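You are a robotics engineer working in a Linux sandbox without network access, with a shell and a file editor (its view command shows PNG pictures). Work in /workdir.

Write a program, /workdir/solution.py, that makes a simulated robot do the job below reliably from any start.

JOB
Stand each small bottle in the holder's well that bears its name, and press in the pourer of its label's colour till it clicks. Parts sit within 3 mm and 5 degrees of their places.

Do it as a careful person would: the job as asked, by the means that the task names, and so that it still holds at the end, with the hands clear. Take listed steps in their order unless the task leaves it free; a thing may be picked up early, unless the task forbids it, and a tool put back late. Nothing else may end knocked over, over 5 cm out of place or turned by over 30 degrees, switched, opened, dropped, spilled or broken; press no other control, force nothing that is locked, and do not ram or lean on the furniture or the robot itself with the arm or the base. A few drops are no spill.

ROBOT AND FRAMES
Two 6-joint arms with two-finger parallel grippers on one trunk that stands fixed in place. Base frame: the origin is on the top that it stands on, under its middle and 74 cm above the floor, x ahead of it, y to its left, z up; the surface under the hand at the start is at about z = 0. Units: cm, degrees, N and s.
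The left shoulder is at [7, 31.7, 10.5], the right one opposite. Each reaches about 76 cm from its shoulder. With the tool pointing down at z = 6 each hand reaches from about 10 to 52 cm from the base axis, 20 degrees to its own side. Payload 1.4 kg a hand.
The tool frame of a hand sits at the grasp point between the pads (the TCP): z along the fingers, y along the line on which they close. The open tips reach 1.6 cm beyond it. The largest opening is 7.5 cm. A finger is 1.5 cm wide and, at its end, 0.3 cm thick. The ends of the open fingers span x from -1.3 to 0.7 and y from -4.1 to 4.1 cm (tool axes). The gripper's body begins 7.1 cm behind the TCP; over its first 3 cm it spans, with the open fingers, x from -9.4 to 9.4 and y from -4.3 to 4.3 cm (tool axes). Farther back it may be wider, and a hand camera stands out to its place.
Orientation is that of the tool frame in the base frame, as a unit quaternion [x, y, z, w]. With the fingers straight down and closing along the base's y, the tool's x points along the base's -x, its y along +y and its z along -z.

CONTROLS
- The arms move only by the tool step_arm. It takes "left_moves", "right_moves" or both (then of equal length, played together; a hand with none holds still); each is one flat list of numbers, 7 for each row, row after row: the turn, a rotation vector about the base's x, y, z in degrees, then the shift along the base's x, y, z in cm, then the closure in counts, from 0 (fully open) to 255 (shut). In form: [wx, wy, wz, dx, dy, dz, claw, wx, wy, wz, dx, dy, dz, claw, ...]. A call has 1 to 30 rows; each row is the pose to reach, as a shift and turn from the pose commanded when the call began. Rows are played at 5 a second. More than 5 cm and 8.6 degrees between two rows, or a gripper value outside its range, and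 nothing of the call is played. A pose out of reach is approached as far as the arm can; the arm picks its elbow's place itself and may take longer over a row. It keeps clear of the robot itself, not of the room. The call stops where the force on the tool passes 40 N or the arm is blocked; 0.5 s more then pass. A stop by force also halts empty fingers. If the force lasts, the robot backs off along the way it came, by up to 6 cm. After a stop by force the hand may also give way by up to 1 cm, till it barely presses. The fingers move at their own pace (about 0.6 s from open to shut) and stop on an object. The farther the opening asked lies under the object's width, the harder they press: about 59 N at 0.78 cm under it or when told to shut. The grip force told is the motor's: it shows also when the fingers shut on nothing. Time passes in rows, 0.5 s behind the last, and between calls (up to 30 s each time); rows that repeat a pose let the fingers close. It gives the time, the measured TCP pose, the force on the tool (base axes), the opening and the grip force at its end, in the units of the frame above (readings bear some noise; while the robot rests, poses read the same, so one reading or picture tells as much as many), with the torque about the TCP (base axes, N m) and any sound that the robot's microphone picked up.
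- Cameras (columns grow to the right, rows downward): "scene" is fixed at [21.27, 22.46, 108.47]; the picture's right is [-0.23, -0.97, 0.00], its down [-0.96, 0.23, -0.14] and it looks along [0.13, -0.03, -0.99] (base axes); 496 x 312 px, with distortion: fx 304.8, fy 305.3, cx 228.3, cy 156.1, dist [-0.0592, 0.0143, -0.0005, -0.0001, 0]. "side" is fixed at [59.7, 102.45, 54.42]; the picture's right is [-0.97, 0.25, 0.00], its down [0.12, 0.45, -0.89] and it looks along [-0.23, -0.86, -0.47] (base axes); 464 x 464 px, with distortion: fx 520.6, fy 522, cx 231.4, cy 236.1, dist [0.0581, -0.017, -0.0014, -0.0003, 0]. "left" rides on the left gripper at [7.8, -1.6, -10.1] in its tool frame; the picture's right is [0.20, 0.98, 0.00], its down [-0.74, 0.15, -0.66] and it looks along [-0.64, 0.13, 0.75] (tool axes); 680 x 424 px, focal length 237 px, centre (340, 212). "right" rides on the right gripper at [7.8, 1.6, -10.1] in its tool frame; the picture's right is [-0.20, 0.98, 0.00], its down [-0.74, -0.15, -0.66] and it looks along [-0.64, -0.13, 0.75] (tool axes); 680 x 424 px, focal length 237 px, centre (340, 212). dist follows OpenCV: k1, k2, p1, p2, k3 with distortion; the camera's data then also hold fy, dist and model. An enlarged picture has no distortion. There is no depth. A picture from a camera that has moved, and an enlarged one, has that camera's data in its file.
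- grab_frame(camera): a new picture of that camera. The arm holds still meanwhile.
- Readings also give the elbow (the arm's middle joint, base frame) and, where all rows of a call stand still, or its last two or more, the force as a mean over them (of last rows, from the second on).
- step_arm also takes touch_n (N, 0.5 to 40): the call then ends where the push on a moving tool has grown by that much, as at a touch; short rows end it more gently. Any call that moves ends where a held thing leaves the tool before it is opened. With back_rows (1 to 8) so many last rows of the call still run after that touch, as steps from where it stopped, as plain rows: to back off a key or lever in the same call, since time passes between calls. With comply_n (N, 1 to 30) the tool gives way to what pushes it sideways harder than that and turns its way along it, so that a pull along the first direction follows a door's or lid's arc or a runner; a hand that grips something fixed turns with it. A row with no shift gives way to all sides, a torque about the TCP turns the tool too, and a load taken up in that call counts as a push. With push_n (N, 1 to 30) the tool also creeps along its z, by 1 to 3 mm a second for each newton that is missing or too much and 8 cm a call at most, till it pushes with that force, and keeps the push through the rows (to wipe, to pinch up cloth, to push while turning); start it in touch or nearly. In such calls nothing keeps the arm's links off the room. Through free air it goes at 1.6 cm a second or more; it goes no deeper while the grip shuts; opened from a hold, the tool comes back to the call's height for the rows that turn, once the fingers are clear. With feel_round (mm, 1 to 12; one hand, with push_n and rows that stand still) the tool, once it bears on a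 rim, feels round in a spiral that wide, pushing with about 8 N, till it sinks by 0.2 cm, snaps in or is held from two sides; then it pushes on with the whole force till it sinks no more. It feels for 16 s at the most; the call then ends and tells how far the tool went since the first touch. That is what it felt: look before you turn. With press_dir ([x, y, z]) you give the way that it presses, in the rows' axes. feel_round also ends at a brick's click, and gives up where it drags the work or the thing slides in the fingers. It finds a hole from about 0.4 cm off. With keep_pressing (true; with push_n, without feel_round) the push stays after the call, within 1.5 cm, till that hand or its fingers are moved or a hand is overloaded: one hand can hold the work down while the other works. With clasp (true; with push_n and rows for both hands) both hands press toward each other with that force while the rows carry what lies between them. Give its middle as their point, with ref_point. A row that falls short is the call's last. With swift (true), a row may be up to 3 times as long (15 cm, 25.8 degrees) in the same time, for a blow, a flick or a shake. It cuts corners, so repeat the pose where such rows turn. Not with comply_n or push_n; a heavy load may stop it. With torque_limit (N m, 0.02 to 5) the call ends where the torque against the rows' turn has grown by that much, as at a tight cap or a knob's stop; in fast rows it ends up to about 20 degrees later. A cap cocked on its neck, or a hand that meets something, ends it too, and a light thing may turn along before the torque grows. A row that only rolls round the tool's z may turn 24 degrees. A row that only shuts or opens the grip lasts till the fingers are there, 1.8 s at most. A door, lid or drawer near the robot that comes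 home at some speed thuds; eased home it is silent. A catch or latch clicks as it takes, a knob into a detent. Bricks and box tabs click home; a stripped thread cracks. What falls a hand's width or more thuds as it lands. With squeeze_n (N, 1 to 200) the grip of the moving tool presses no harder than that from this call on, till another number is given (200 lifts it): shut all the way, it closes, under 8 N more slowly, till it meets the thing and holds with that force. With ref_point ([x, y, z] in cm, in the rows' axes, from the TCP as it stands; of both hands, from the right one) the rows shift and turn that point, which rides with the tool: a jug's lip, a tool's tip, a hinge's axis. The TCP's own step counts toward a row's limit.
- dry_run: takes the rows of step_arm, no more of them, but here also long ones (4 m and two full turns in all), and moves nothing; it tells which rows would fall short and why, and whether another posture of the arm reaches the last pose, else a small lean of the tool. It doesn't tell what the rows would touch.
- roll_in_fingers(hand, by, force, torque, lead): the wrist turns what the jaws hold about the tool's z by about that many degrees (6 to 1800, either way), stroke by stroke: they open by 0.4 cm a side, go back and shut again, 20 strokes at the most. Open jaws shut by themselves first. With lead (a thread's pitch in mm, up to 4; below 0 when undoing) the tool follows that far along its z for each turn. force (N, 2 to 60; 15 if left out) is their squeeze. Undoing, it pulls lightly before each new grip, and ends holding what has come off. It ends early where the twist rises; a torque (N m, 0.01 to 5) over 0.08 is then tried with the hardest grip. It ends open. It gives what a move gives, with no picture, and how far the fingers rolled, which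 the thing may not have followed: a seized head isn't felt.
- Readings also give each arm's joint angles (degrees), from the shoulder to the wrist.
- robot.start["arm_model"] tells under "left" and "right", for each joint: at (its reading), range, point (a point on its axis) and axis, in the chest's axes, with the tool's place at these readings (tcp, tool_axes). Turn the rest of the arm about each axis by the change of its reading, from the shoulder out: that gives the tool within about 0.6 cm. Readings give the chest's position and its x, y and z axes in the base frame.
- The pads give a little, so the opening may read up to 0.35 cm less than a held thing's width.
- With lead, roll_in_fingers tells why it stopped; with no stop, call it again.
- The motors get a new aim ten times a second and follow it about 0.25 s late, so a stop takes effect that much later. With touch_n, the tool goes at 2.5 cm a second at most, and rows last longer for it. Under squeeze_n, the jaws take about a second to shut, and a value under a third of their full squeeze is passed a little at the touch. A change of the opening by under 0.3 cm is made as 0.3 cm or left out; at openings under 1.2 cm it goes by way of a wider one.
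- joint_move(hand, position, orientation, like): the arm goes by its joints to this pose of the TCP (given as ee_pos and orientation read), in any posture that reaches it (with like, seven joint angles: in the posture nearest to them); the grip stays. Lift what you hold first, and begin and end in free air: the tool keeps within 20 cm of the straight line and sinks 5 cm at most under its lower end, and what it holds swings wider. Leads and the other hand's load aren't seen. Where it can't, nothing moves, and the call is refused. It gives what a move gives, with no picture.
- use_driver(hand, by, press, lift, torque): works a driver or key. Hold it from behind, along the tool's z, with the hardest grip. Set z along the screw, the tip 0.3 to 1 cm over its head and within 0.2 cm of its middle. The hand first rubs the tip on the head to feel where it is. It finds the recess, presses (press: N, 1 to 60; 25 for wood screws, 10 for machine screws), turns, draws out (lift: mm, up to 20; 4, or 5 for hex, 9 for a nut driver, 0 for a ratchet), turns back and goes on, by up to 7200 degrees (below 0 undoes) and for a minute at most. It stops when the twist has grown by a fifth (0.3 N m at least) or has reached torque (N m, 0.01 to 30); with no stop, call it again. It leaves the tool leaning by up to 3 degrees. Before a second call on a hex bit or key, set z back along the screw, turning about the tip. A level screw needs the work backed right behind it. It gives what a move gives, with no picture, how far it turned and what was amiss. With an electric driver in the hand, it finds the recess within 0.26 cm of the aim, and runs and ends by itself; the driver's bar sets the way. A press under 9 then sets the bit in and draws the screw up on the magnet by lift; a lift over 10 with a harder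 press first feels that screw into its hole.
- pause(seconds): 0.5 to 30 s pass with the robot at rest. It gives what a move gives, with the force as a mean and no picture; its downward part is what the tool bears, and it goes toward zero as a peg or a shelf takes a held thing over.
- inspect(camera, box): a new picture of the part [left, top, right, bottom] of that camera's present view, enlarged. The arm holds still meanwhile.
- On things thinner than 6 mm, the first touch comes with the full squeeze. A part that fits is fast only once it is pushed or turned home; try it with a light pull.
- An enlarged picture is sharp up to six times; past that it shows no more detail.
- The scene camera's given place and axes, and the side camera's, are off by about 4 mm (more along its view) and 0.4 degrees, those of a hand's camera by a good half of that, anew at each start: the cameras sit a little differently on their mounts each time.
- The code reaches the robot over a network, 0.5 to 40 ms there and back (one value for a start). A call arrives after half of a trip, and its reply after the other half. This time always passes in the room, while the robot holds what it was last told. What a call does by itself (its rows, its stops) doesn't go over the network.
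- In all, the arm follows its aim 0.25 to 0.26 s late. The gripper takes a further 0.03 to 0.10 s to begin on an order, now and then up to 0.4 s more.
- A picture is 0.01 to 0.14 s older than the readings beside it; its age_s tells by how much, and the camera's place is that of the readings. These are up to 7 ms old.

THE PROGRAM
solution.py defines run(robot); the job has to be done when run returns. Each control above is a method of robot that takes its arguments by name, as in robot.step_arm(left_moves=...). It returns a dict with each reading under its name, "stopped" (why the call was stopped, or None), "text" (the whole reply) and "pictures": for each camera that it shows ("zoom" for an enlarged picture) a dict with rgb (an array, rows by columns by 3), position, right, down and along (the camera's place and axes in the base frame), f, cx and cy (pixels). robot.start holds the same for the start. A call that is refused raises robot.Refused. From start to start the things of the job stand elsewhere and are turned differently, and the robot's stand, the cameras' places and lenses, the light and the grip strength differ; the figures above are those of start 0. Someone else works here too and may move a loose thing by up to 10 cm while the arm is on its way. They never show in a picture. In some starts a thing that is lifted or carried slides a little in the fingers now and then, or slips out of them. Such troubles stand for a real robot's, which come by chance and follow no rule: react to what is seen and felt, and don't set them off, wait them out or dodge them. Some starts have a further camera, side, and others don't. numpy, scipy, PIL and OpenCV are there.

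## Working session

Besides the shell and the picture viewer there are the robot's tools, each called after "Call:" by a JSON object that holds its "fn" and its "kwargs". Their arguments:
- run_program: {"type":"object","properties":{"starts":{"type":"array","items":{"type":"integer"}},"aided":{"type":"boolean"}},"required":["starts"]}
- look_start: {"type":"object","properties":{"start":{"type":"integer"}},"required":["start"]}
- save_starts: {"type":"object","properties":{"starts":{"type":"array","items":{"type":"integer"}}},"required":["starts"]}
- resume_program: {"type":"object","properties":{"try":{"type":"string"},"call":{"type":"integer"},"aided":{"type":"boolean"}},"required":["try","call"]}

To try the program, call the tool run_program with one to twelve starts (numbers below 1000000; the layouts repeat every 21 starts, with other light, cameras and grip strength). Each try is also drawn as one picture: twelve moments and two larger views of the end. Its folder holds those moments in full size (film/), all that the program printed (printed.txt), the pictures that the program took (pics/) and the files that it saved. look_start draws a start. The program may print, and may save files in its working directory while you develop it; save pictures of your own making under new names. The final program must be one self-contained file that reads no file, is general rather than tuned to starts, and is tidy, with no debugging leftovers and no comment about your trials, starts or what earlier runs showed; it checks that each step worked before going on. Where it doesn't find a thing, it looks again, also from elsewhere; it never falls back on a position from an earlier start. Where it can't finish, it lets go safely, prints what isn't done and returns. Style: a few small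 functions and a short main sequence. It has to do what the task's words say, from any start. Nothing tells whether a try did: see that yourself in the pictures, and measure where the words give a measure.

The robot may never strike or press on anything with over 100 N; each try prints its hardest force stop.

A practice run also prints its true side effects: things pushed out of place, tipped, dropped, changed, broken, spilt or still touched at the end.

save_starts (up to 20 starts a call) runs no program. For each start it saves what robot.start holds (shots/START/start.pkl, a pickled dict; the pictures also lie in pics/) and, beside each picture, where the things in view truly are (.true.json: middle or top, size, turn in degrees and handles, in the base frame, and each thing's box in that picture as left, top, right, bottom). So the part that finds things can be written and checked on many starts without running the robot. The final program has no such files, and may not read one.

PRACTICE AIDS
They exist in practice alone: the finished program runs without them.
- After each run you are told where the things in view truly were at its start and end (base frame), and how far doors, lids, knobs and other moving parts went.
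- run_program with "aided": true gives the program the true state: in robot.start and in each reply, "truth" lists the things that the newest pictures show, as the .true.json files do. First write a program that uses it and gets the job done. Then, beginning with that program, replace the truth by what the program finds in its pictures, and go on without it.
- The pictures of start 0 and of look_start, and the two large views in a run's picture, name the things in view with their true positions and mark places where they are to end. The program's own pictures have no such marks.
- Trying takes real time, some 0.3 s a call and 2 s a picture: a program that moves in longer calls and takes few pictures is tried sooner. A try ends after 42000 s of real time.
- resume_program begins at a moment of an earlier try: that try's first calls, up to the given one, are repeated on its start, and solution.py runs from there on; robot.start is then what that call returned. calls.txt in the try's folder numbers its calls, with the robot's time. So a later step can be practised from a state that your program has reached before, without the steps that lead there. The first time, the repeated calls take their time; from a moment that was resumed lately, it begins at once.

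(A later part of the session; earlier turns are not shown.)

```bash
cd /workdir; cat src/c_arm.py src/d_seeing.py
```

```text
# ---------------------------------------------------------------- the arm

# Joints: swivel, shoulder, elbow, wrist pitch, wrist yaw, roll. At zero the forearm is level and the tool
# points down. For each: its axis and its place in the link before it.
JOINTS = ((2, (0, 0, 0)), (1, (2, 0, 0)), (1, (0, 0, 26.4)), (1, (24.5, 0, 6)), (0, (0, 0, -7.4)), (2, (0, 0, 0)))
TOOL = pose((-4.4, 0, -16.63), (0, 180, 0))
LOWEST, HIGHEST = np.array([-146, -70, -68, -160, -86, -116]), np.array([146, 110, 75, -4, 86, 116])
SWEEP = np.array([0.6, 0.6, 0.5, 0.35, 0.3, 0.2])  # cm that the hand goes for each degree of a joint
SOFTNESS = 32.8 / np.array([80, 80, 80, 10, 10, 10])  # degrees of yield for each N cm of work per degree
PROBES = np.r_[np.zeros((1, 6)), np.eye(6)]  # each joint turned by a degree
FULL_OPENING = 7.5


def link_poses(base, q):
    """Poses of the six links and the tool, for one set of joint angles or many."""
    q, T, poses = np.radians(q), base, []
    for (axis, place), angle in zip(JOINTS, q.T):
        step = np.tile(pose(place), q.shape[:-1] + (1, 1))
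        i, j = (axis + 1) % 3, (axis + 2) % 3
        step[..., i, i] = step[..., j, j] = np.cos(angle)
        step[..., j, i], step[..., i, j] = np.sin(angle), -np.sin(angle)
        T = T @ step
        poses.append(T)
    return poses + [T @ TOOL]


def joint_angles(base, tool):
    """Joint angles for one tool pose or many; nan where it is too far."""
    W = inv(base) @ tool @ inv(TOOL)
    x, y, z = W[..., :3, 3].T
    swivel = np.arctan2(y, x)
    c, s = np.cos(swivel)[..., None], np.sin(swivel)[..., None]
    ahead, across = c * W[..., 0, :3] + s * W[..., 1, :3], c * W[..., 1, :3] - s * W[..., 0, :3]
    pitch = np.arctan2(ahead[..., 2], W[..., 2, 2])
    r, h = np.hypot(x, y) - 2 + 7.4 * np.sin(pitch), z + 7.4 * np.cos(pitch)
    upper, fore, span = 26.4, np.hypot(24.5, 6), np.hypot(r, h)
    with np.errstate(invalid="ignore"):
        shoulder = np.arctan2(r, h) - np.arccos((upper ** 2 + span ** 2 - fore ** 2) / (2 * upper * span))
        elbow = np.arccos((span ** 2 - upper ** 2 - fore ** 2) / (2 * upper * fore)) - np.arctan2(24.5, 6)
    return np.degrees(np.stack([swivel, shoulder, elbow, pitch - shoulder - elbow,
                                -np.arcsin(np.clip(across[..., 2], -1, 1)),
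                                np.arctan2(across[..., 0], across[..., 1])], -1))


def slack(q):
    """Degrees that are left to the nearest end of a joint's range."""
    return np.nan_to_num(np.minimum(q - LOWEST, HIGHEST - q).min(-1), nan=-99)


def hand_balls(opening, lens):
    """Balls (x, y, z, radius) that fill the hand, with more to spare the farther they are from the tips."""
    balls = [(x, side * (opening / 2 + r), z, r) for side in (-1, 1) for z, r, xs in (
        (1.45, 0.15, (-0.55, 0.55)), (0.3, 0.28, (-1.7, -0.6, 0.45)), (-1.2, 0.48, (-3, -1.4, 0.25)),
        (-3, 0.72, (-4.4, -2.2, 0)), (-5, 1.0, (-6.2, -3.2, -0.3)), (-6.4, 1.15, (-8.3, -5.7, -3, -0.4))) for x in xs]
    balls += [(*p, 1.5) for p in cuboid((-8, -5.5, -3, -0.5), (-3, 0, 3), [-8.4])]
    balls += [(-4.4, 0, z, 3.1) for z in (-11.5, -14.5, -17)]
    balls += [(x, lens[1, 3] * x / 8, -11.3, r) for x, r in ((1.5, 0.8), (4, 0.8), (6.5, 0.8), (8.8, 1.6))]
    balls = np.array(balls)
    balls[:, 3] += 0.08 * (1.45 - balls[:, 2])
    return balls


LINK_BALLS = [np.array([(0, 0, -7, 5.5), (1, 0, 0, 5.5)]), np.array([(0, 0, z, 4.2) for z in (6, 11, 16, 21, 26)]),
              np.array([(x, 0, 6, 4.2) for x in (3, 8, 13, 18, 24)]), np.array([(4, 0, -3, 4.0), (6.8, 0, -7.4, 5.0)])]


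class Arm:
    """One arm, with what is known of its errors. Its joint angles are those that the motors read."""

    def __init__(self, robot, hand):
        self.robot, self.hand, self.side = robot, hand, 1 if hand == "right" else -1
        start = robot.start
        self.base = pose(np.array(start["chest position"]) + [*start["arm_model"][hand]["point"][0][:2], 0])
        self.errors = np.zeros(15)  # of the joints' zeros, of the base's place and of the hand's pose
        self.drift = np.eye(4)  # what the last look has shown beyond these
        self.lag = np.outer([-1, 1], [0.25, 0.8, 0.8, 0.6, 0.65, 0.7])  # aim less reading, falling and rising
        self.claw, self.load, self.burden = 0, None, 0.0
        self.clicks = []  # where the hand was at each click
        self.read(start)
        self.aim = self.q.copy()
        self.lens = inv(self.tool()) @ View(start["pictures"][hand]).pose

    def read(self, reply):
        a = reply[self.hand + "_joint angles"]
        q = np.array([self.side * a[0], a[1], a[3] - 90, a[4] - 90, self.side * (90 - a[5]), -self.side * a[6]])
        places = link_poses(self.base, q + PROBES)[-1][:, :3, 3]
        self.q = q + (reply[self.hand + "_ee_pos"] - places[0]) @ np.linalg.pinv(places[1:] - places[0])
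        self.opening = reply[self.hand + "_opening"]
        self.force = np.array(reply.get(self.hand + "_mean force", reply[self.hand + "_contact_force"]))
        self.reply = reply
        if any(sound in str(reply.get("heard")) for sound in ("snap", "click")):
            self.clicks.append(self.tool()[:3, 3])

    def tool(self, q=None):
        """Where the tool truly is, or would be at the joint angles q."""
        e = self.errors
        q = self.q if q is None else q
        return link_poses(pose(e[6:9]) @ self.base, q + e[:6])[-1] @ pose(e[9:12], e[12:]) @ self.drift

    def solve(self, tool):
        e = self.errors
        return joint_angles(pose(e[6:9]) @ self.base, tool @ inv(pose(e[9:12], e[12:]) @ self.drift)) - e[:6]

    def rooms(self, qs, things, opening, load=None):
        """For each set of joint angles: the room in the joints' ranges, round the hand, and to each thing."""
        fit = slack(qs) > -3
        rooms = np.full((len(qs), len(things) + 2), -9.0)
        if fit.any():
            links = link_poses(pose(self.errors[6:9]) @ self.base, qs[fit] + self.errors[:6])
            tool, balls = self.tool(qs[fit]), hand_balls(opening, self.lens)
            if load:
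                balls = np.r_[balls, np.c_[apply(load.pose, BALLS[load.kind][:, :3]), BALLS[load.kind][:, 3]]]
            groups = [*zip(links, LINK_BALLS), (tool, balls)]
            points = np.hstack([apply(T, group[:, :3]) for T, group in groups])
            radii = np.concatenate([group[:, 3] for _, group in groups])
            own, hand = slice(0, 7), slice(-len(balls), None)
            apart = norm(points[:, hand, None] - points[:, None, own], axis=-1) - radii[own]
            rooms[fit] = np.transpose([slack(qs[fit]) + 2, (apart.min(2) - radii[hand]).min(1)]
                                      + [(distance(thing, points[:, 4:]) - radii[4:]).min(1) for thing in things])
        return rooms

    def clearance(self, qs, things, opening):
        return self.rooms(qs, things, opening).min(1)

    def give(self, q):
        """How far each joint yields to what bears down on the tool."""
        heights = link_poses(self.base, q + PROBES)[-1][:, 2, 3]
        return self.burden * (heights[0] - heights[1:]) * SOFTNESS

    def play(self, aims):
        """Send one row for each set of joint angles."""
        for first in range(0, len(aims), 30):
            batch = np.array(aims[first:first + 30])
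            origin = link_poses(self.base, self.aim)[-1]
            rows = [[*g[3:], *g[:3], self.claw] for g in (gap(origin, T) for T in link_poses(self.base, batch)[-1])]
            try:
                self.read(self.robot.step_arm(**{self.hand + "_moves": np.ravel(rows).tolist()}))
            except self.robot.Refused as refusal:
                raise Setback(f"a move was refused: {refusal}") from None
            self.aim = batch[-1]
            if self.reply["stopped"]:
                self.aim = self.q.copy()
                raise Setback(f"the arm was stopped: {self.reply['stopped']}")
            if "out of reach" in self.reply["text"]:
                self.aim = self.q.copy()
                with suppress(self.robot.Refused):  # the rows that follow start from a pose that must be known
                    self.read(self.robot.joint_move(hand=self.hand, position=self.reply[self.hand + "_ee_pos"],
                                                    orientation=self.reply[self.hand + "_orientation"]))
                raise Setback("a move fell short")

    def admits(self, tool):
        """Whether the robot's own guard lets the hand come this near its body, with a little to spare."""
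        inward = (self.base - tool)[:3, 3] * [1, 1, 0]
        if norm(inward) > 26 and norm(tool[:2, 3]) > 22:
            return True
        change = gap(*link_poses(self.base, np.array([self.aim, self.solve(pose(0.6 * unit(inward)) @ tool)]))[-1])
        row = [*change[3:], *change[:3], self.claw]
        return "no clear posture" not in self.robot.dry_run(**{self.hand + "_moves": row})["text"]

    def follow(self, path, speed=3.5):
        """Go through the joint angles of a path at up to speed cm a row, leading each joint by its friction."""
        path = np.vstack([self.q, path])
        lead, aims = np.clip(self.aim - self.q + self.give(self.q), *self.lag), [self.aim]
        for before, q in zip(path, path[1:]):
            lead = np.where(q - before > 0.01, self.lag[1], np.where(q - before < -0.01, self.lag[0], lead))
            aims += steps(aims[-1], q + lead - self.give(q))
        aims = np.clip(aims, LOWEST - 2, HIGHEST + 2)
        tools = link_poses(self.base, aims)[-1]
        lengths = [max(norm(g[:3]) / speed, norm(g[3:]) / (2 * speed), 1e-6) for g in map(gap, tools, tools[1:])]
        done = np.r_[0, np.cumsum(lengths)]
        pace = np.minimum(1, 0.4 * np.minimum(np.arange(1, done[-1] + 3), np.arange(1, done[-1] + 3)[::-1]))
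        marks = np.cumsum(pace) * done[-1] / pace.sum()
        self.play(list(np.array([np.interp(marks, done, joint) for joint in aims.T]).T) + [aims[-1]])
        self.learn(path[-1] - path[max(len(path) - 4, 0)], 0.6)

    def learn(self, change, rate):
        """Note how far the joints that have just made a change trail their aims."""
        way = (change > 0).astype(int)
        trail = np.clip(self.aim - self.q + self.give(self.q), -2, 2)
        news = rate * (np.abs(change) > 0.05) * (trail - self.lag[way, range(6)])
        self.lag += np.where(way == [[0], [1]], news, -0.5 * news)

    def held(self, q=None):
        """The pose of the load, or of the tool if there is none."""
        return self.tool(q) @ self.load.pose if self.load else self.tool(q)

    def settle(self, goal, within=0.1, tries=6, learning=0.6):
        """Bring the load or the tool to a pose close by. Each joint that moves adds scatter, so few are used."""
        choices = np.array(list(itertools.product((0, 1), repeat=6)))[:, None]
        for _ in range(tries):
            misses = np.array([gap(T, goal) for T in self.held(self.q + PROBES)]) * [1, 1, 0.6, 0.05, 0.05, 0.02]
            slopes = (misses[0] - misses[1:]).T * choices
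            changes = np.linalg.pinv(slopes, 0.003) @ misses[0]
            left = misses[0] - (slopes @ changes[..., None])[..., 0]
            best = ((left ** 2).sum(1) + 0.025 * (slopes ** 2).sum((1, 2)) + 2e-4 * (changes ** 2).sum(1)).argmin()
            if norm(misses[0]) < within or not best:
                break
            change = changes[best]
            aim = self.q + change + np.where(change < 0, *self.lag) - self.give(self.q)
            aim = np.where(choices[best, 0], aim, self.aim)
            self.play(steps(self.aim, aim, 6) + [aim])
            self.learn(change, learning)

    def glide(self, tool, speed=1.5):
        """Move the tool along a straight line, as far as the arm reaches."""
        path = self.solve(line(self.tool(), tool))[1:]
        within = np.logical_and.accumulate(slack(path) > -3)
        if within.any():
            self.follow(path[within], speed)

    def bear(self, q, force):
        """Stay at the joint angles q and press straight down with a force."""
        self.burden = -force
        aim = q + self.lag.mean(0) - self.give(q)
        self.play(steps(self.aim, aim) + [aim] * 2)

    def grip(self, opening):
        self.claw = round(255 * (1 - opening / FULL_OPENING))
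        self.play([self.aim] * 5)


def steps(start, goal, least=1):
    """Joint angles up to 2 degrees apart that lead to goal."""
    return list(np.linspace(start, goal, int(np.abs(goal - start).max() / 2) + least + 1)[1:])


def line(A, B):
    """Poses about 1 cm apart from A to B."""
    change = gap(A, B)
    count = int(max(norm(change[:3]), norm(change[3:]) / 4)) + 2
    return np.array([nudged(A, share * change) for share in np.linspace(0, 1, count)])


def route(nodes, tolls, scale, joints_of, rooms_of):
    """The cheapest free path from the first node to the second, by way of the others, as joint angles."""
    rooms = rooms_of(joints_of(nodes))
    keep = (rooms.min(1) > 2) | (np.arange(len(nodes)) < 2)
    nodes, tolls, rooms = nodes[keep], tolls[keep], np.minimum(rooms[keep] - 0.3, 1.5)
    lengths = norm((nodes[:, None] - nodes) * scale, axis=-1) + 3
    cost, paths = lengths * (1 + tolls[:, None] + tolls), {}
    while True:
        before = dijkstra(cost, directed=False, indices=0, return_predecessors=True)[1]
        if before[1] < 0 or len(paths) > 2000:
            raise Setback("no free way was found")
        stops = [1]
        while stops[0]:
            stops.insert(0, before[stops[0]])
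        legs = list(zip(stops, stops[1:]))
        for a, b in legs:
            if (a, b) not in paths:
                gone = np.linspace(0, lengths[a, b], int(lengths[a, b] / 1.5) + 2)[:, None]
                qs = paths[a, b] = joints_of(nodes[a] + gone / gone[-1] * (nodes[b] - nodes[a]))
                needed = np.minimum(1.5, np.minimum(rooms[a] + gone / 8, rooms[b] + gone[::-1] / 8))
                if (rooms_of(qs) < needed).any() or np.abs(np.diff(qs, axis=0)).max() > 30:
                    cost[a, b] = cost[b, a] = 0
        if all(cost[leg] for leg in legs):
            return np.vstack([paths[leg][1:] for leg in legs])


def travel(arm, goal, things):
    """Take the hand, and a pourer in it, to the joint angles goal, rather over things than between them."""
    nodes = arm.q + np.clip(RANDOM.uniform(-0.3, 1.3, (500, 1)), 0, 1) * (goal - arm.q)
    nodes += RANDOM.normal([0, -32, -8, -36, 0, 0], [16, 24, 24, 32, 26, 26], (500, 6)) * RANDOM.random((500, 1))
    nodes = np.vstack([arm.q, goal, nodes])
    arm.follow(route(nodes, ramp(arm.tool(nodes)[:, 2, 3], 16, 8), SWEEP, lambda qs: qs,
                     lambda qs: arm.rooms(qs, things, arm.opening, arm.load)))
    arm.drift = np.eye(4)


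def carry(arm, goal, things):
    """Take an upright bottle to the tool pose goal, without tipping it and as low as the way allows."""
    def polar(tool):
        foot = (tool @ arm.load.pose)[:3, 3]
        heading = heading_of(arm, foot)
        swing = (np.degrees(np.arctan2(-tool[0, 1], tool[1, 1])) - heading + 180) % 360 - 180
< truncated lines 276-326 >
....array([picture["f"], picture.get("fy", picture["f"])])
        self.centre = np.array([picture["cx"], picture["cy"]]) - 0.5
        self.bend = picture.get("dist", (0, 0))
        self.blurred, self.clear = {}, np.ones(self.rgb.shape[:2], np.uint8)

    def pixels(self, local):
        """Pixels of points that are given in the camera's frame."""
        xy = local[..., :2] / np.maximum(local[..., 2:], 0.01)
        r2 = np.minimum((xy ** 2).sum(-1, keepdims=True), 2)
        return self.centre + self.f * xy * (1 + self.bend[0] * r2 + self.bend[1] * r2 ** 2)

    def project(self, points):
        return self.pixels(apply(inv(self.pose), points))

    def cover(self, corners):
        """Leave out what a convex part hides."""
        cv2.fillConvexPoly(self.clear, cv2.convexHull(np.int32(self.project(corners))), 0)

    def holds(self, uv, margin=0):
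        within = np.clip(uv, margin, self.size - 1 - margin)
        return (within == uv).all(-1) & (self.clear[np.int32(within[..., 1]), np.int32(within[..., 0])] > 0)

    def sample(self, uv, blur):
        if blur not in self.blurred:
            self.blurred[blur] = cv2.GaussianBlur(self.rgb, (0, 0), blur)
        return cv2.remap(self.blurred[blur], uv.astype(np.float32), None, cv2.INTER_LINEAR,
                         borderMode=cv2.BORDER_REPLICATE)

    def tint(self, points, shade):
        uv = self.project(points)
        return likeness(self.sample(uv, 1.0), shade) * self.holds(uv)


def borders(corners, uv, form):
    """The two ends of each piece of a patch's outline, and a pixel on its inner side."""
    if form in ("solid", "hole"):
        a = cv2.convexHull(uv.astype(np.float32), returnPoints=False).ravel()
        return a, np.roll(a, -1), (uv[a] + np.sign((form == "solid") - 0.5) * (uv.mean(0) - uv[a]))
    rings = np.arange(len(corners)).reshape(2, -1)
    middles, pieces = corners[rings].mean(1), []
    facets = (corners[rings[0]] + corners[np.roll(rings[0], -1)]) / 2
    front = ((facets - middles[0]) * facets).sum(1) < 0
    for end, other in ((0, 1), (1, 0)):
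        if form == "drum" and unit(middles[other] - middles[end]) @ unit(middles[end]) > GRAZING:
            shown, inside = ~front, uv[rings[end]].mean(0) + 0 * uv[rings[end]]
        else:
            shown, inside = front, uv[rings[other]]
        pieces.append((rings[end, shown], np.roll(rings[end], -1)[shown], inside[shown]))
    sides = front != np.roll(front, 1)
    pieces.append((*rings[:, sides], uv.mean(0) + 0 * uv[rings[0, sides]]))
    return map(np.concatenate, zip(*pieces))


def find_edges(view, corners, reach, shade, form, roughness):
    """Seek a patch's edge within reach cm of its outline; corners are in the camera's frame.

    Gives a function from the corners to the edge's misses, and a weight for each miss.
    """
    uv = view.pixels(corners)
    if corners[:, 2].min() < 1 or (uv.max(0) < 0).any() or (uv.min(0) > view.size).any():
        return None
    a, b, inside = borders(corners, uv, form)
    lengths = norm(uv[b] - uv[a], axis=1) + 1e-6
    marks = np.arange(2, lengths.sum(), max(4, lengths.sum() / 120))
    k = np.searchsorted(np.cumsum(lengths), marks)
    back = ((np.cumsum(lengths)[k] - marks) / lengths[k])[:, None]
    spots = uv[a[k]] * back + uv[b[k]] * (1 - back)
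    k, back, spots = (values[view.holds(spots, 4)] for values in (k, back, spots))
    if not len(k):
        return None
    a, b = a[k], b[k]
    outward = unit(uv[b] - uv[a])[:, ::-1] * [1, -1]
    outward *= np.sign((outward * (uv[a] - inside[k])).sum(1, keepdims=True))
    span = reach * view.f[0] / corners[:, 2].mean()
    step = max(1, round(span / 10))
    half = max(2, int(span / step))
    across = spots[:, None] + step * np.arange(-half - 3, half + 4)[:, None] * outward[:, None]
    rgb, shown = view.sample(across, 0.7 * step), view.holds(across)
    like = likeness(rgb, shade)
    contrast = norm(rgb[:, 4:-2] - rgb[:, 2:-4], axis=2) / (norm(rgb[:, 3:-3], axis=2) + 0.15)
    score = contrast * np.clip((like[:, :-6] + like[:, 1:-5] - like[:, 5:-1] - like[:, 6:]) / 2, 0, 1)
    score *= shown[:, 1:-5] & shown[:, 5:-1]
    best = np.clip((score * np.exp(-0.7 * np.linspace(-1, 1, 2 * half + 1) ** 2)).argmax(1), 1, 2 * half - 1)
    low, peak, high = (contrast[range(len(best)), best + i] for i in (-1, 0, 1))
    shift = best - half + np.clip((high - low) / np.maximum(4 * peak - 2 * low - 2 * high, 1e-6), -1, 1)
    found, scatter = (spots * outward).sum(1) + step * shift, max(0.6, span / 6, span * roughness / reach)

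    def misses(moved):
        uv = view.pixels(moved)
        return (((uv[a] * back + uv[b] * (1 - back)) * outward).sum(1) - found) / scatter

    return misses, ramp(score[range(len(best)), best], 0.01, 0.05)


def fit_outlines(views, things, arrange, spread, reaches):
    """Fit unknowns x, expected within spread of zero, to the things' outlines in the views.

    arrange(x) gives the cameras' poses and the things' poses. Returns x, its covariance and, for each view
    and thing, the share of each patch's outline that was seen where it belongs.
    """
    spread = np.array(spread, float)
    patches = [outlines(thing) for thing in things]
    keys = [(v, t, p) for v in range(len(views)) for t in range(len(things)) for p in range(len(patches[t]))]

    def corners(x, wanted):
        cameras, poses = arrange(x)
        seen_from = [[inv(C) @ T for T in poses] for C in cameras]
        return [apply(seen_from[v][t], patches[t][p].corners) for v, t, p in wanted]

    x, firmness = np.zeros(len(spread)), np.diag(spread ** -2)
    shares = [np.zeros((len(views), len(p))) for p in patches]
    for reach in reaches:
        edges = {(v, t, p): find_edges(views[v], c, reach, *patches[t][p][1:])
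                 for (v, t, p), c in zip(keys, corners(x, keys))}
        edges = {key: edge for key, edge in edges.items() if edge}
        if not edges:
            return x, inv(firmness), shares
        tried = np.array([np.concatenate([misses(c) for (misses, _), c in zip(edges.values(), corners(x + d, edges))])
                          for d in np.r_[np.zeros((1, len(x))), 1e-3 * np.eye(len(x))]])
        miss, slope = tried[0], (tried[1:] - tried[0]).T / 1e-3
        trust, step = np.concatenate([weight for _, weight in edges.values()]), np.zeros(len(x))
        for width in (6, 4, 3, 2, 1.5, 1.5):
            weight = 0.25 * trust / (1 + ((miss + slope @ step) / width) ** 2) ** 2
            firmness = slope.T @ (slope * weight[:, None]) + np.diag(spread ** -2)
            step = -np.linalg.solve(firmness, slope.T @ (weight * miss) + x / spread ** 2)
        x = x + step
    hits = np.split(trust * (np.abs(miss + slope @ step) < 2.5), np.cumsum([len(w) for _, w in edges.values()]))
    for (v, t, p), hit in zip(edges, hits):
        shares[t][v, p] = hit.sum() / max(len(hit), 12)
    return x, inv(firmness), shares


def narrowing(reach, last):
    return np.r_[reach, np.geomspace(reach, last, 6), last]


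def locate(views, thing, spread, reach, last=0.15):
    """Fit one thing's pose, with the cameras where they are; gives the shares of its outlines seen."""
    x, _, shares = fit_outlines(views, [thing], lambda x: ([v.pose for v in views], [moved(thing, x)]),
                                spread, narrowing(reach, last))
    thing.pose = moved(thing, x)
    return shares[0]


GRID = np.stack(np.meshgrid(np.arange(-20, 100.0), np.arange(-90, 90.0), [0.0], indexing="ij"), -1)[:, :, 0]


def scan(views, probes, yaws):
    """The pose on the table at which probes (x, y, z, shade, weight) score best."""
    maps = {(z, shade): sum(view.tint(GRID + z * UP, shade) for view in views)
            for z, shade in {probe[2:4] for probe in probes}}
    best = (-np.inf, None)
    for yaw in yaws:
        turn = pose(turn=yaw * UP)
        score = sum(weight * np.roll(maps[z, shade], -np.rint(apply(turn, (x, y, 0))[:2]).astype(int), (0, 1))
                    for x, y, z, shade, weight in probes)
        if score.max() > best[0]:
            best = (score.max(), pose(GRID.reshape(-1, 3)[score.argmax()]) @ turn)
    return best[1]


def match(views, corners, shade, poses, lid=None):
    """For each pose, how well the views show a patch's shade inside its outline, but for a lid, and not round it."""
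    ways, score = ring(1, 0, corners=12)[:, :2], np.zeros(len(poses))
    for view in views:
        seen = inv(view.pose) @ poses
        middle = apply(seen, [corners.mean(0)])[:, 0]
        shown = np.flatnonzero(view.holds(view.pixels(middle)) & (middle[:, 2] > 5))
        if len(shown):
            uv = view.pixels(apply(seen[shown], corners))
            rim = np.take_along_axis(uv, (ways @ uv.transpose(0, 2, 1)).argmax(2)[..., None], 1)
            inner = np.hstack([rim + share * (uv.mean(1, keepdims=True) - rim) for share in (0.15, 0.35, 0.6)])
            outer = rim + ways * 0.5 * view.f[0] / middle[shown, 2, None, None]
            bare = np.ones(inner.shape[:2])
            if lid is not None:
                bare = (inner @ ways.T > (view.pixels(apply(seen[shown], lid)) @ ways.T).max(1)[:, None]).any(2)
            inside = likeness(view.sample(inner, 0.7), shade) * view.holds(inner)
            inside = (inside * bare).sum(1) / np.maximum(bare.sum(1), 12)
            score[shown] += np.maximum(inside - likeness(view.sample(outer, 0.7), shade).mean(1), 0) ** 2
    return score


def spout_match(views, poses):
    """For each pose of a pourer, along how many cm of its spout the views show an edge on both sides."""
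    score = 0
    for view in views:
        local = apply(inv(view.pose) @ poses, SPOUT)
        uv, scale = view.pixels(local), view.f[0] / np.maximum(local[..., 2:], 5)
        along, step, edges = np.gradient(uv, axis=1), max(1, round(0.12 * scale.mean())), []
        for across in (unit(along)[..., ::-1] * [side, -side] for side in (-1, 1)):
            inner, outer = (view.sample(uv + across * (SPOUT_RADII * scale + d), 0.7 * step) for d in (-step, step))
            edges.append(ramp(norm(inner - outer, axis=-1) / (norm(inner + outer, axis=-1) / 2 + 0.15), 0, 0.15))
        score += ((np.min(edges, 0) - 0.4) * view.holds(uv) * norm(along / scale, axis=-1)).sum(1)
    return score


def shifted(T, shifts):
    poses = np.tile(T, (len(shifts), 1, 1))
    poses[:, :3, 3] += shifts
    return poses


def turn_spout(views, pourer):
    """Turn a pourer about its axis till its bent spout lies where these and earlier views show it."""
    poses = pourer.pose @ np.array([pose(turn=spin * UP) for spin in range(0, 360, 10)])
    votes = pourer.votes + spout_match(views, poses)
    best = np.where(apply(poses, SPOUT)[:, -1, 2] > 0.35, votes, -np.inf).argmax()
    pourer.pose, pourer.votes = poses[best], np.roll(votes, -best)


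def likely_places(views, corners, shade, points, count, lid=None):
    """The few points, well apart, about which a patch is seen best."""
    if len(points):
        points = points[np.max([view.tint(points[None] + corners.mean(0), shade)[0] for view in views], 0) > 0.15]
    score = match(views, corners, shade, shifted(pose(), points), lid)
    while count and score.max(initial=0) > 0.05:
        best, count = points[score.argmax()], count - 1
        score[norm(points - best, axis=1) < 3] = 0
        near = best + cuboid(*[np.linspace(-0.75, 0.75, 7)] * 2, [0])
        yield near[match(views, corners, shade, shifted(pose(), near), lid).argmax()]


def ball(radius):
    return radius * np.r_[ring(1, 0, corners=8), ring(0.7, 0.7, corners=8), ring(0.7, -0.7, corners=8)]


def spot_bottle(views, colour, places, others):
    """The bottle of this colour that the views show best at one of the places, and how sure that is."""
    found, starts = [(None, 0)], []
    label, neck = (patch.corners[::2] for patch in outlines(Thing("bottle", pose(), colour)))
    places = places[np.min([distance(other, places + 3.3 * UP) for other in others], 0) > 1.9]
    for place in likely_places(views, label, colour, places, 3, label[len(label) // 2:]):
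        in_well = min(distance(other, place + UP * 2) for other in others if other.kind == "holder") < 2
        starts.append((pose(place + in_well * WELL_FLOOR * UP), (1, 1, 0.01, 0.01, 0.01, 0.01), 1))
    for point in likely_places(views, ball(2.6), colour, places + LYING["bottle"][2, 3] * UP, 2):
        poses = np.array([pose(point * [1, 1, 0], yaw * UP) @ LYING["bottle"] for yaw in range(0, 360, 6)])
        best = (match(views, label, colour, poses) + match(views, neck, colour, poses)).argmax()
        starts.append((poses[best], (1, 1, 0.3, 3, 3, 6), 0.75))
    for start, spread, weight in starts:
        bottle = Thing("bottle", start, colour)
        shares = locate(views, bottle, spread, 1, 0.3)
        found.append((bottle, weight * (shares[:, 0] ** 2 + shares[:, 0] * shares[:, 1]).sum()))
    return max(found, key=lambda pair: pair[1])


def pourer_match(views, colour, poses):
    collar, cork = (patch.corners[::3] for patch in outlines(Thing("pourer", pose(), colour)))
    return match(views, collar, colour, poses) + match(views, cork, "dark", poses) + 0.1 * spout_match(views, poses)


def spot_pourer(views, colour, places, others):
    """The same for a pourer, in any of the ways in which it can rest among the others."""
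    found = [(None, 0)]
    collar = outlines(Thing("pourer", pose(), colour))[0].corners[::3]
    for height, lean in RESTS:
        points = places + height * UP
        room = np.min([distance(other, points) for other in others], 0)
        points = points[(room > 0.3) & (room < (np.inf if height < 2 else 3))]
        for point in likely_places(views, ball(1.3), colour, points, 2):
            poses = np.array([pose(point, yaw * UP) @ pose(turn=(0, lean, 0)) @ pose(-COLLAR * UP, spin * UP)
                              for yaw in range(0, 360, 12 if lean else 360) for spin in range(0, 360, 60)])
            pourer = Thing("pourer", poses[pourer_match(views, colour, poses).argmax()], colour)
            shares = locate(views, pourer, (0.5, 0.5, 0.1, 1, 1, 6), 0.6, 0.2)
            turn_spout(views, pourer)
            filled = [match([view], collar, colour, pourer.pose[None])[0] for view in views]
            found.append((pourer, (shares[:, 0] ** 2 * (0.7 + 0.6 * shares[:, 1])) @ filled))
    return max(found, key=lambda pair: pair[1])


def spot_block(views, *_):
    """The same for the black block with its row of holes."""
    probes = [(x, y, BLOCK_TOP, "slate", 1) for x in (-9, -5, 0, 5, 9) for y in (-2, 0, 2)]
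    probes += [(x, y, BLOCK_TOP, "slate", -1) for x in (-9, -5, 0, 5, 9) for y in (-4, 4)]
    probes += [(x, y, BLOCK_TOP, "slate", -1) for x in (-11.5, 11.5) for y in (-1, 1)]
    block = Thing("block", scan(views, probes, range(0, 180, 4)))
    return block, (locate(views, block, (2, 2, 0.01, 0.01, 0.01, 8), 1.5, 0.3)[:, 0] ** 2).sum()


SPOTTERS = {"bottle": spot_bottle, "pourer": spot_pourer, "block": spot_block}
```

```bash
cd /workdir; sed -n 268,300p src/c_arm.py; sed -n 1,36p src/d_seeing.py; cat src/e_looking.py src/f_bench.py
```

```text
def carry(arm, goal, things):
    """Take an upright bottle to the tool pose goal, without tipping it and as low as the way allows."""
    def polar(tool):
        foot = (tool @ arm.load.pose)[:3, 3]
        heading = heading_of(arm, foot)
        swing = (np.degrees(np.arctan2(-tool[0, 1], tool[1, 1])) - heading + 180) % 360 - 180
        return np.array([heading, norm((foot - arm.base[:3, 3])[:2]), foot[2], swing])

    def frame(node):
        return pose([*arm.base[:2, 3], 0], node[0] * UP) @ pose((node[1], 0, node[2]), node[3] * UP)

    ends = np.array([polar(arm.tool()), polar(goal)])
    held = inv(frame(ends[1])) @ goal
    nodes = ends[0] + RANDOM.random((600, 1)) * (ends[1] - ends[0]) + RANDOM.normal(0, [15, 11, 0, 15], (600, 4))
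    nodes[:, 2] = 2.5 + 16 * RANDOM.random(600) ** 2
    arm.follow(route(np.vstack([ends, nodes]), np.zeros(602), [0.65, 1, 2, 0.3],
                     lambda nodes: arm.solve(np.array([frame(node) for node in nodes]) @ held),
                     lambda qs: arm.rooms(qs, things, arm.opening, arm.load)), 2.5)
    arm.drift = np.eye(4)


def heading_of(arm, point):
    x, y = (point - arm.base[:3, 3])[:2]
    return np.degrees(np.arctan2(y, x))
# ---------------------------------------------------------------- seeing

HUES = {  # hue, its tolerance, and the saturations between which the shade comes in
    "blue": (221, 25, 0.2, 0.4), "green": (115, 38, 0.15, 0.35), "red": (358, 9, 0.35, 0.55),
    "orange": (23, 7, 0.42, 0.68), "wood": (37, 11, 0.15, 0.3)}
GRAZING = np.sin(np.radians(22))  # a face that is seen at less than this mirrors the room


def likeness(rgb, shade):
    """How well each pixel shows a shade, from 0 to 1."""
    (red, green, blue), (h, s, v) = cv2.split(rgb), cv2.split(cv2.cvtColor(rgb, cv2.COLOR_RGB2HSV))
    if shade == "dark":
        return ramp(v, 0.55, 0.15) * ramp(s * v, 0.12, 0.05)
    if shade == "warm":
        return 2 * np.minimum(red, green) - blue
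    if shade == "slate":
        return ramp((red - blue) / (red + blue + 0.15), 0.14, 0.02) * ramp(v, 0.65, 0.42) * ramp(s * v, 0.2, 0.12)
    if shade == "paper":
        return ramp(v, 0.4, 0.75) * ramp(s, 0.4, 0.25)
    hue, width, pale, full = HUES[shade]
    like = ramp(np.abs((h - hue + 180) % 360 - 180), width + 7, width) * ramp(s, pale, full) * ramp(v, 0.04, 0.1)
    return like * np.minimum(1.6 * v, 1 + v / 2) if shade == "wood" else like


class View:
    """A picture with its camera."""

    def __init__(self, picture):
        self.rgb = picture["rgb"].astype(np.float32) / 255
        self.size = np.array(self.rgb.shape[1::-1])
        axes = np.array([picture["right"], picture["down"], picture["along"]]).T
        self.pose = pose(picture["position"], Rotation.from_matrix(axes).as_matrix())
        self.f = np.array([picture["f"], picture.get("fy", picture["f"])])
        self.centre = np.array([picture["cx"], picture["cy"]]) - 0.5
        self.bend = picture.get("dist", (0, 0))
        self.blurred, self.clear = {}, np.ones(self.rgb.shape[:2], np.uint8)
# ---------------------------------------------------------------- looking

def box_round(view, point, radius):
    """The box in a whole picture that holds a ball, moved in from the picture's borders."""
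    local = apply(inv(view.pose), point)
    half = np.clip(radius * view.f[0] * norm(local) / local[2] ** 2 / view.size[1], 1 / 12, 0.49) * view.size
    middle = np.clip(view.pixels(local), half, view.size - half)
    return [int(b) for b in (*(middle - half), *(middle + half))]


def hand_views(arm, *balls):
    """The hand camera's whole picture, and an enlarged one of each ball (point, radius)."""
    views = [View(arm.robot.grab_frame(camera=arm.hand)["pictures"][arm.hand])]
    views[0].pose = arm.tool() @ arm.lens
    for point, radius in balls:
        box = box_round(views[0], point, radius)
        views.append(View(arm.robot.inspect(camera=arm.hand, box=box)["pictures"]["zoom"]))
        views[-1].pose = views[0].pose
    return views


def look(arm, views, spreads, hand_spread, reach, last=0.1):
    """Correct the hand's pose, and those of things, by the hand camera's views.

    spreads tells for each thing how far it may be off (None: not at all); for the load, in the tool's axes.
    Gives the shares of each thing's outlines that were seen, and the covariance of the hand's pose.
    """
    things, tool = list(spreads), arm.tool()
    loose = [thing for thing in things if spreads[thing] is not None]

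    def changed(x):
        changes = dict(zip(loose, x[6:].reshape(-1, 6)))
        return {thing: moved(thing, changes[thing]) if thing in changes else thing.pose for thing in things}

    def arrange(x):
        hand = nudged(tool, x[:6])
        return [hand @ arm.lens] * len(views), [hand @ T if t is arm.load else T for t, T in changed(x).items()]

    spread = np.concatenate([np.repeat(hand_spread, 3)] + [spreads[thing] for thing in loose])
    x, covariance, shares = fit_outlines(views, things, arrange, spread, narrowing(reach, last))
    for thing, T in changed(x).items():
        thing.pose = T
    arm.drift = arm.drift @ inv(tool) @ nudged(tool, x[:6])
    for view in views:
        view.pose = arm.tool() @ arm.lens
    return dict(zip(things, shares)), covariance[:6, :6]


def leaning(place, heading, lean, roll=0, sideways=0):
    """A tool pose whose fingers point down, swung toward a heading by lean."""
    return (pose(place, heading * UP) @ pose(turn=(0, -lean, 0)) @ pose(turn=(sideways, 0, 0))
            @ pose(turn=roll * UP) @ pose(turn=(0, 180, 0)))


def lookout(arm, heading, reach=16, height=24, lean=24, roll=0, sideways=0):
    """Joint angles that hold the hand above everything on the table."""
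    place = apply(pose([*arm.base[:2, 3], 0], heading * UP), (reach, 0, height))
    return arm.solve(leaning(place, heading, lean, roll, sideways))


def read_names(views, place):
    """The names on a holder, well by well. A name has the same colour there as on its bottle's label."""
    spots = apply(place, [cuboid(x + np.arange(-3, 4), np.arange(-6, -3, 0.5), [HOLDER_TOP]) for x in WELLS])
    tints = {colour: sum(view.tint(spots, colour) for view in views).mean(1) for colour in COLOURS}
    return max(itertools.permutations(COLOURS), key=lambda order: np.trace([tints[colour] for colour in order]))


def find_holder(views):
    ribs = (-16.5, -8.5, 0, 8.5, 16.5)
    probes = [(x, y, HOLDER_TOP, "warm", 1) for x in ribs for y in (-2, 0.5, 3)]
    probes += [(x, y, HOLDER_TOP, "warm", -1.1) for x in ribs for y in (-8, 6)]
    probes += [(x, 0, HOLDER_TOP, "warm", -1) for x in WELLS]
    probes += [(x + dx, -4.65, HOLDER_TOP, colour, 0.3) for x in WELLS for colour in COLOURS for dx in (-3, 0, 3)]
    place = scan(views, probes, range(-180, 1, 3))
    return Thing("holder", place, read_names(views, place))


def find_leaflet(views, holder):
    heights = [(15.1 * share, 26.5 * share) for share in (0.06, 0.3, 0.6)]
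    probes = [(x, y, z, "paper", 1) for x in (-19.5, -10, 0, 10, 19.5) for y, z in heights]
    probes += [(x, y, z, "paper", -1.5) for x in (-22.5, 22.5) for y, z in heights]
    probes += [(x, -1.5, 0, "paper", -2) for x in (-19.5, -10, 0, 10, 19.5)]
    facing = np.degrees(np.arctan2(holder.pose[1, 0], holder.pose[0, 0]))
    leaflet = Thing("leaflet", scan(views, probes, facing + np.arange(-45, 46, 3)))
    locate(views, leaflet, (2, 2, 0.3, 0.3, 0.3, 4), 2, 0.4)
    return leaflet


def fit_errors(arm, views, sightings):
    """Fit the camera's place on the hand to the fingers in its views, and the arm's errors to its sightings."""
    lens = arm.lens
    x = fit_outlines(views, [Thing("fingers", pose())], lambda x: ([nudged(lens, x)] * len(views), [pose()]),
                     [0.25] * 6, narrowing(0.7, 0.12))[0]
    arm.lens, arm.drift = nudged(lens, x * [1, 1, 1, 0, 0, 0]), np.eye(4)
    spread = np.repeat([2.5, 2.5, 0.8, 0.12, 0.3], 3)

    def misses(x):
        arm.errors = x * spread
        return np.concatenate([x] + [firmness @ gap(arm.tool(q), view.pose @ inv(arm.lens))
                                     for q, view, firmness in sightings])

    arm.errors = least_squares(misses, np.zeros(15), loss="soft_l1", f_scale=3).x * spread


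def calibrate(arm, holder, things):
    """Look at the holder from several postures, for its names and the arm's errors; gives the views that showed it."""
    middle = holder.pose[:3, 3]
    heading, reach = heading_of(arm, middle), norm((middle - arm.base[:3, 3])[:2])
    views, sightings, names = [], [], np.zeros(len(WELLS))
    for turn, nearer, lean, roll, sideways in ((0, 12, 24, 0, 0), (20, 4, 25, -80, 0), (15, 8, 30, -30, -30),
                                               (0, 14, 50, 0, 0), (-15, 8, 30, 30, 30), (-20, 4, 25, 80, 0)):
        goal = lookout(arm, heading + turn, max(reach - nearer, 18), 22, lean, roll, sideways)
        if arm.clearance(goal[None], things, FULL_OPENING)[0] > 1.5:
            travel(arm, goal, things)
            views += hand_views(arm)
            look(arm, views[-1:], {holder: None}, (1.5, 4), 3, 0.5)
            holder.colour = read_names(views, holder.pose)
            shares, covariance = look(arm, views[-1:], {holder: None}, (1.5, 4), 0.6, 0.2)
            if shares[holder].sum() > 5:
                firmness = np.linalg.cholesky(inv(covariance + np.diag(np.repeat([0.05, 0.15], 3) ** 2))).T
                sightings.append((arm.q, views[-1], firmness))
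                names = np.maximum(names, shares[holder][0, ::3])
            fit_errors(arm, views, sightings)
    if len(sightings) < 3 or (names > 0.4).sum() < 3:
        raise Setback("the hand camera does not show the holder with its names")
    return [view for _, view, _ in sightings]


TOUR = ((40, 22, 24, -80), (30, 22, 24, 0), (0, 22, 24, -40), (-30, 22, 24, 0),  # turn, reach, lean and roll
        (-60, 34, 15, 105), (-50, 22, 24, 105), (-20, 22, 24, 80), (10, 28, 24, 80))


class Bench:
    """The arm that does the work, and what is known of the things round it."""

    def __init__(self, robot):
        self.robot, self.overview = robot, View(robot.start["pictures"]["scene"])
        self.arm = self.holder = None
        self.fixed, self.loose, self.views, self.scene_error = [Thing("pole", pose())], {}, [], 0
        self.tries, self.misses = Counter(), Counter()  # of steps, and of grips
        self.patience = 20  # the setbacks that may yet come

    def around(self, *but):
        """All that is in the way."""
        return [t for t in (TABLE, *self.fixed, *self.loose.values()) if t not in but and t is not self.arm.load]

    def well(self, colour):
        """The pose of a bottle that stands in the well with its name."""
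        return self.holder.pose @ pose((WELLS[self.holder.colour.index(colour)], 0, WELL_FLOOR))

    def full_wells(self):
        """The bottles that are yet to stand in the wells, as they will."""
        return [Thing("bottle", self.well(c), c) for c in COLOURS if not self.placed(self.loose.get(("bottle", c)))]

    def in_well(self, thing, colours=COLOURS):
        return any(norm((thing.middle() - self.well(colour)[:3, 3])[:2]) < WELL_RADIUS for colour in colours)

    def placed(self, thing):
        """Whether a bottle stands in its well, or a pourer's cork is in its bottle."""
        if thing is None or thing is self.arm.load or thing.kind == "block":
            return False
        home = self.well(thing.colour) @ (SEAT if thing.kind == "pourer" else pose())
        x, y, z = (thing.pose - home)[:3, 3]
        return np.hypot(x, y) < 1 and abs(z) < 1.7 and tilt(thing.pose) < 25

    def clicked(self, pourer):
        return any(norm((spot - self.well(pourer.colour)[:3, 3])[:2]) < 4 for spot in self.arm.clicks)

    def from_above(self, point, radius):
        view = View(self.robot.inspect(camera="scene", box=box_round(self.overview, point, radius))["pictures"]["zoom"])
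        view.pose = raised(view.pose, -self.scene_error)
        return view

    def seek_holder(self, arm=None):
        """Seek the holder from above, or from an arm's hand; tells whether it was found."""
        if arm:
            views = hand_views(arm)
            self.holder = find_holder(views)
            look(arm, views, {self.holder: (9, 9, 0.01, 0.01, 0.01, 9)}, (0.7, 3), 2, 0.3)
        else:
            self.overview = View(self.robot.grab_frame(camera="scene")["pictures"]["scene"])
            self.holder = find_holder([self.overview])
            views = [self.from_above(apply(self.holder.pose, (x, -1, 3)), 9) for x in (-8, 8)]
        locate(views, self.holder, (2, 2, 1, 0.01, 0.01, 4), 1.5, 0.3)
        self.holder.colour = read_names(views, self.holder.pose)
        shares = locate(views, self.holder, (2, 2, 1, 0.01, 0.01, 4), 0.3, 0.12).max(0)
        return (shares[::3] > 0.4).sum() >= 2 and shares.sum() > (6.5 if arm else 4)

    def prepare(self):
        """Swing the arms aside, find the holder, learn the errors of the nearer arm and find the leaflet."""
        arms = [Arm(self.robot, hand) for hand in ("left", "right")]
        for arm in arms:
            here = arm.tool()[:3, 3]
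            arm.glide(arm.tool(lookout(arm, heading_of(arm, here), norm((here - arm.base[:3, 3])[:2]), lean=28)), 3)
        for aside, seeker in ((45, None), (90, None), *itertools.product((0, -25, 25, -50), arms)):
            for arm in arms:
                travel(arm, lookout(arm, -arm.side * (aside if seeker in (None, arm) else 45)), [CROWD, *self.fixed])
            if self.seek_holder(seeker):
                break
        else:
            raise Setback("the holder was not found")
        holder = self.holder
        self.scene_error, holder.pose[2, 3] = 0 if seeker else holder.pose[2, 3], 0
        self.arm, idle = sorted(arms, key=lambda arm: norm((arm.base - holder.pose)[:2, 3]))
        if seeker is idle:
            travel(idle, lookout(idle, -idle.side * 45), [CROWD, *self.fixed])
        self.fixed += [holder, Thing("arm", pose([*idle.base[:2, 3], 0], idle.q[0] * UP))]
        views = calibrate(self.arm, holder, [CROWD, *self.around()])
        self.fixed.append(find_leaflet([self.overview, *views], holder))

    def tour(self, shift, farther):
        """Views of the whole work area: from the hand all round, and from above while the arm is aside."""
        arm, things, views = self.arm, [CROWD, *self.around()], []
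        heading = heading_of(arm, self.holder.pose[:3, 3]) + shift
        for turn, reach, lean, roll in TOUR:
            goals = np.array([lookout(arm, heading + arm.side * share * turn, reach + more, 24, lean, arm.side * roll)
                              for share in (1, 0.8, 0.6) for more in (farther, farther - 5, farther + 5, 0)])
            free = arm.clearance(goals, things, FULL_OPENING) > 2
            if free.any():
                travel(arm, goals[free.argmax()], things)
                views += hand_views(arm)
                look(arm, views[-1:], {self.holder: None}, (0.2, 0.4), 0.8, 0.25)
                arm.drift = np.eye(4)
            if turn in (40, -60):
                opposite = pose([*arm.base[:2, 3], 0], (heading - 31 * arm.side * np.sign(turn)) * UP)
                views += [self.from_above(apply(opposite, (r, 0, 0)), 19) for r in (22, 48)]
        return views

    def survey(self, doubted=None):
        """Find all things anew that are not known to be in place; look again from elsewhere while one is missing."""
        self.views, places = [], GRID[norm(GRID - self.arm.base[:3, 3], axis=-1) < 80]
        kept = {key: thing for key, thing in self.loose.items() if thing is not doubted and self.placed(thing)}
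        for shift, farther in ((0, 0), (15, 17), (-15, 10)):
            self.views += self.tour(shift, farther)
            self.loose = {}
            for kind, colour in [("block", None), *itertools.product(("bottle", "pourer"), COLOURS)]:
                thing, sureness = kept.get((kind, colour)), np.inf
                if not thing:
                    thing, sureness = SPOTTERS[kind](self.views, colour, places, self.around(TABLE))
                if sureness > 1:
                    self.loose[kind, colour] = thing
            if len(self.loose) == 9:
                break
```

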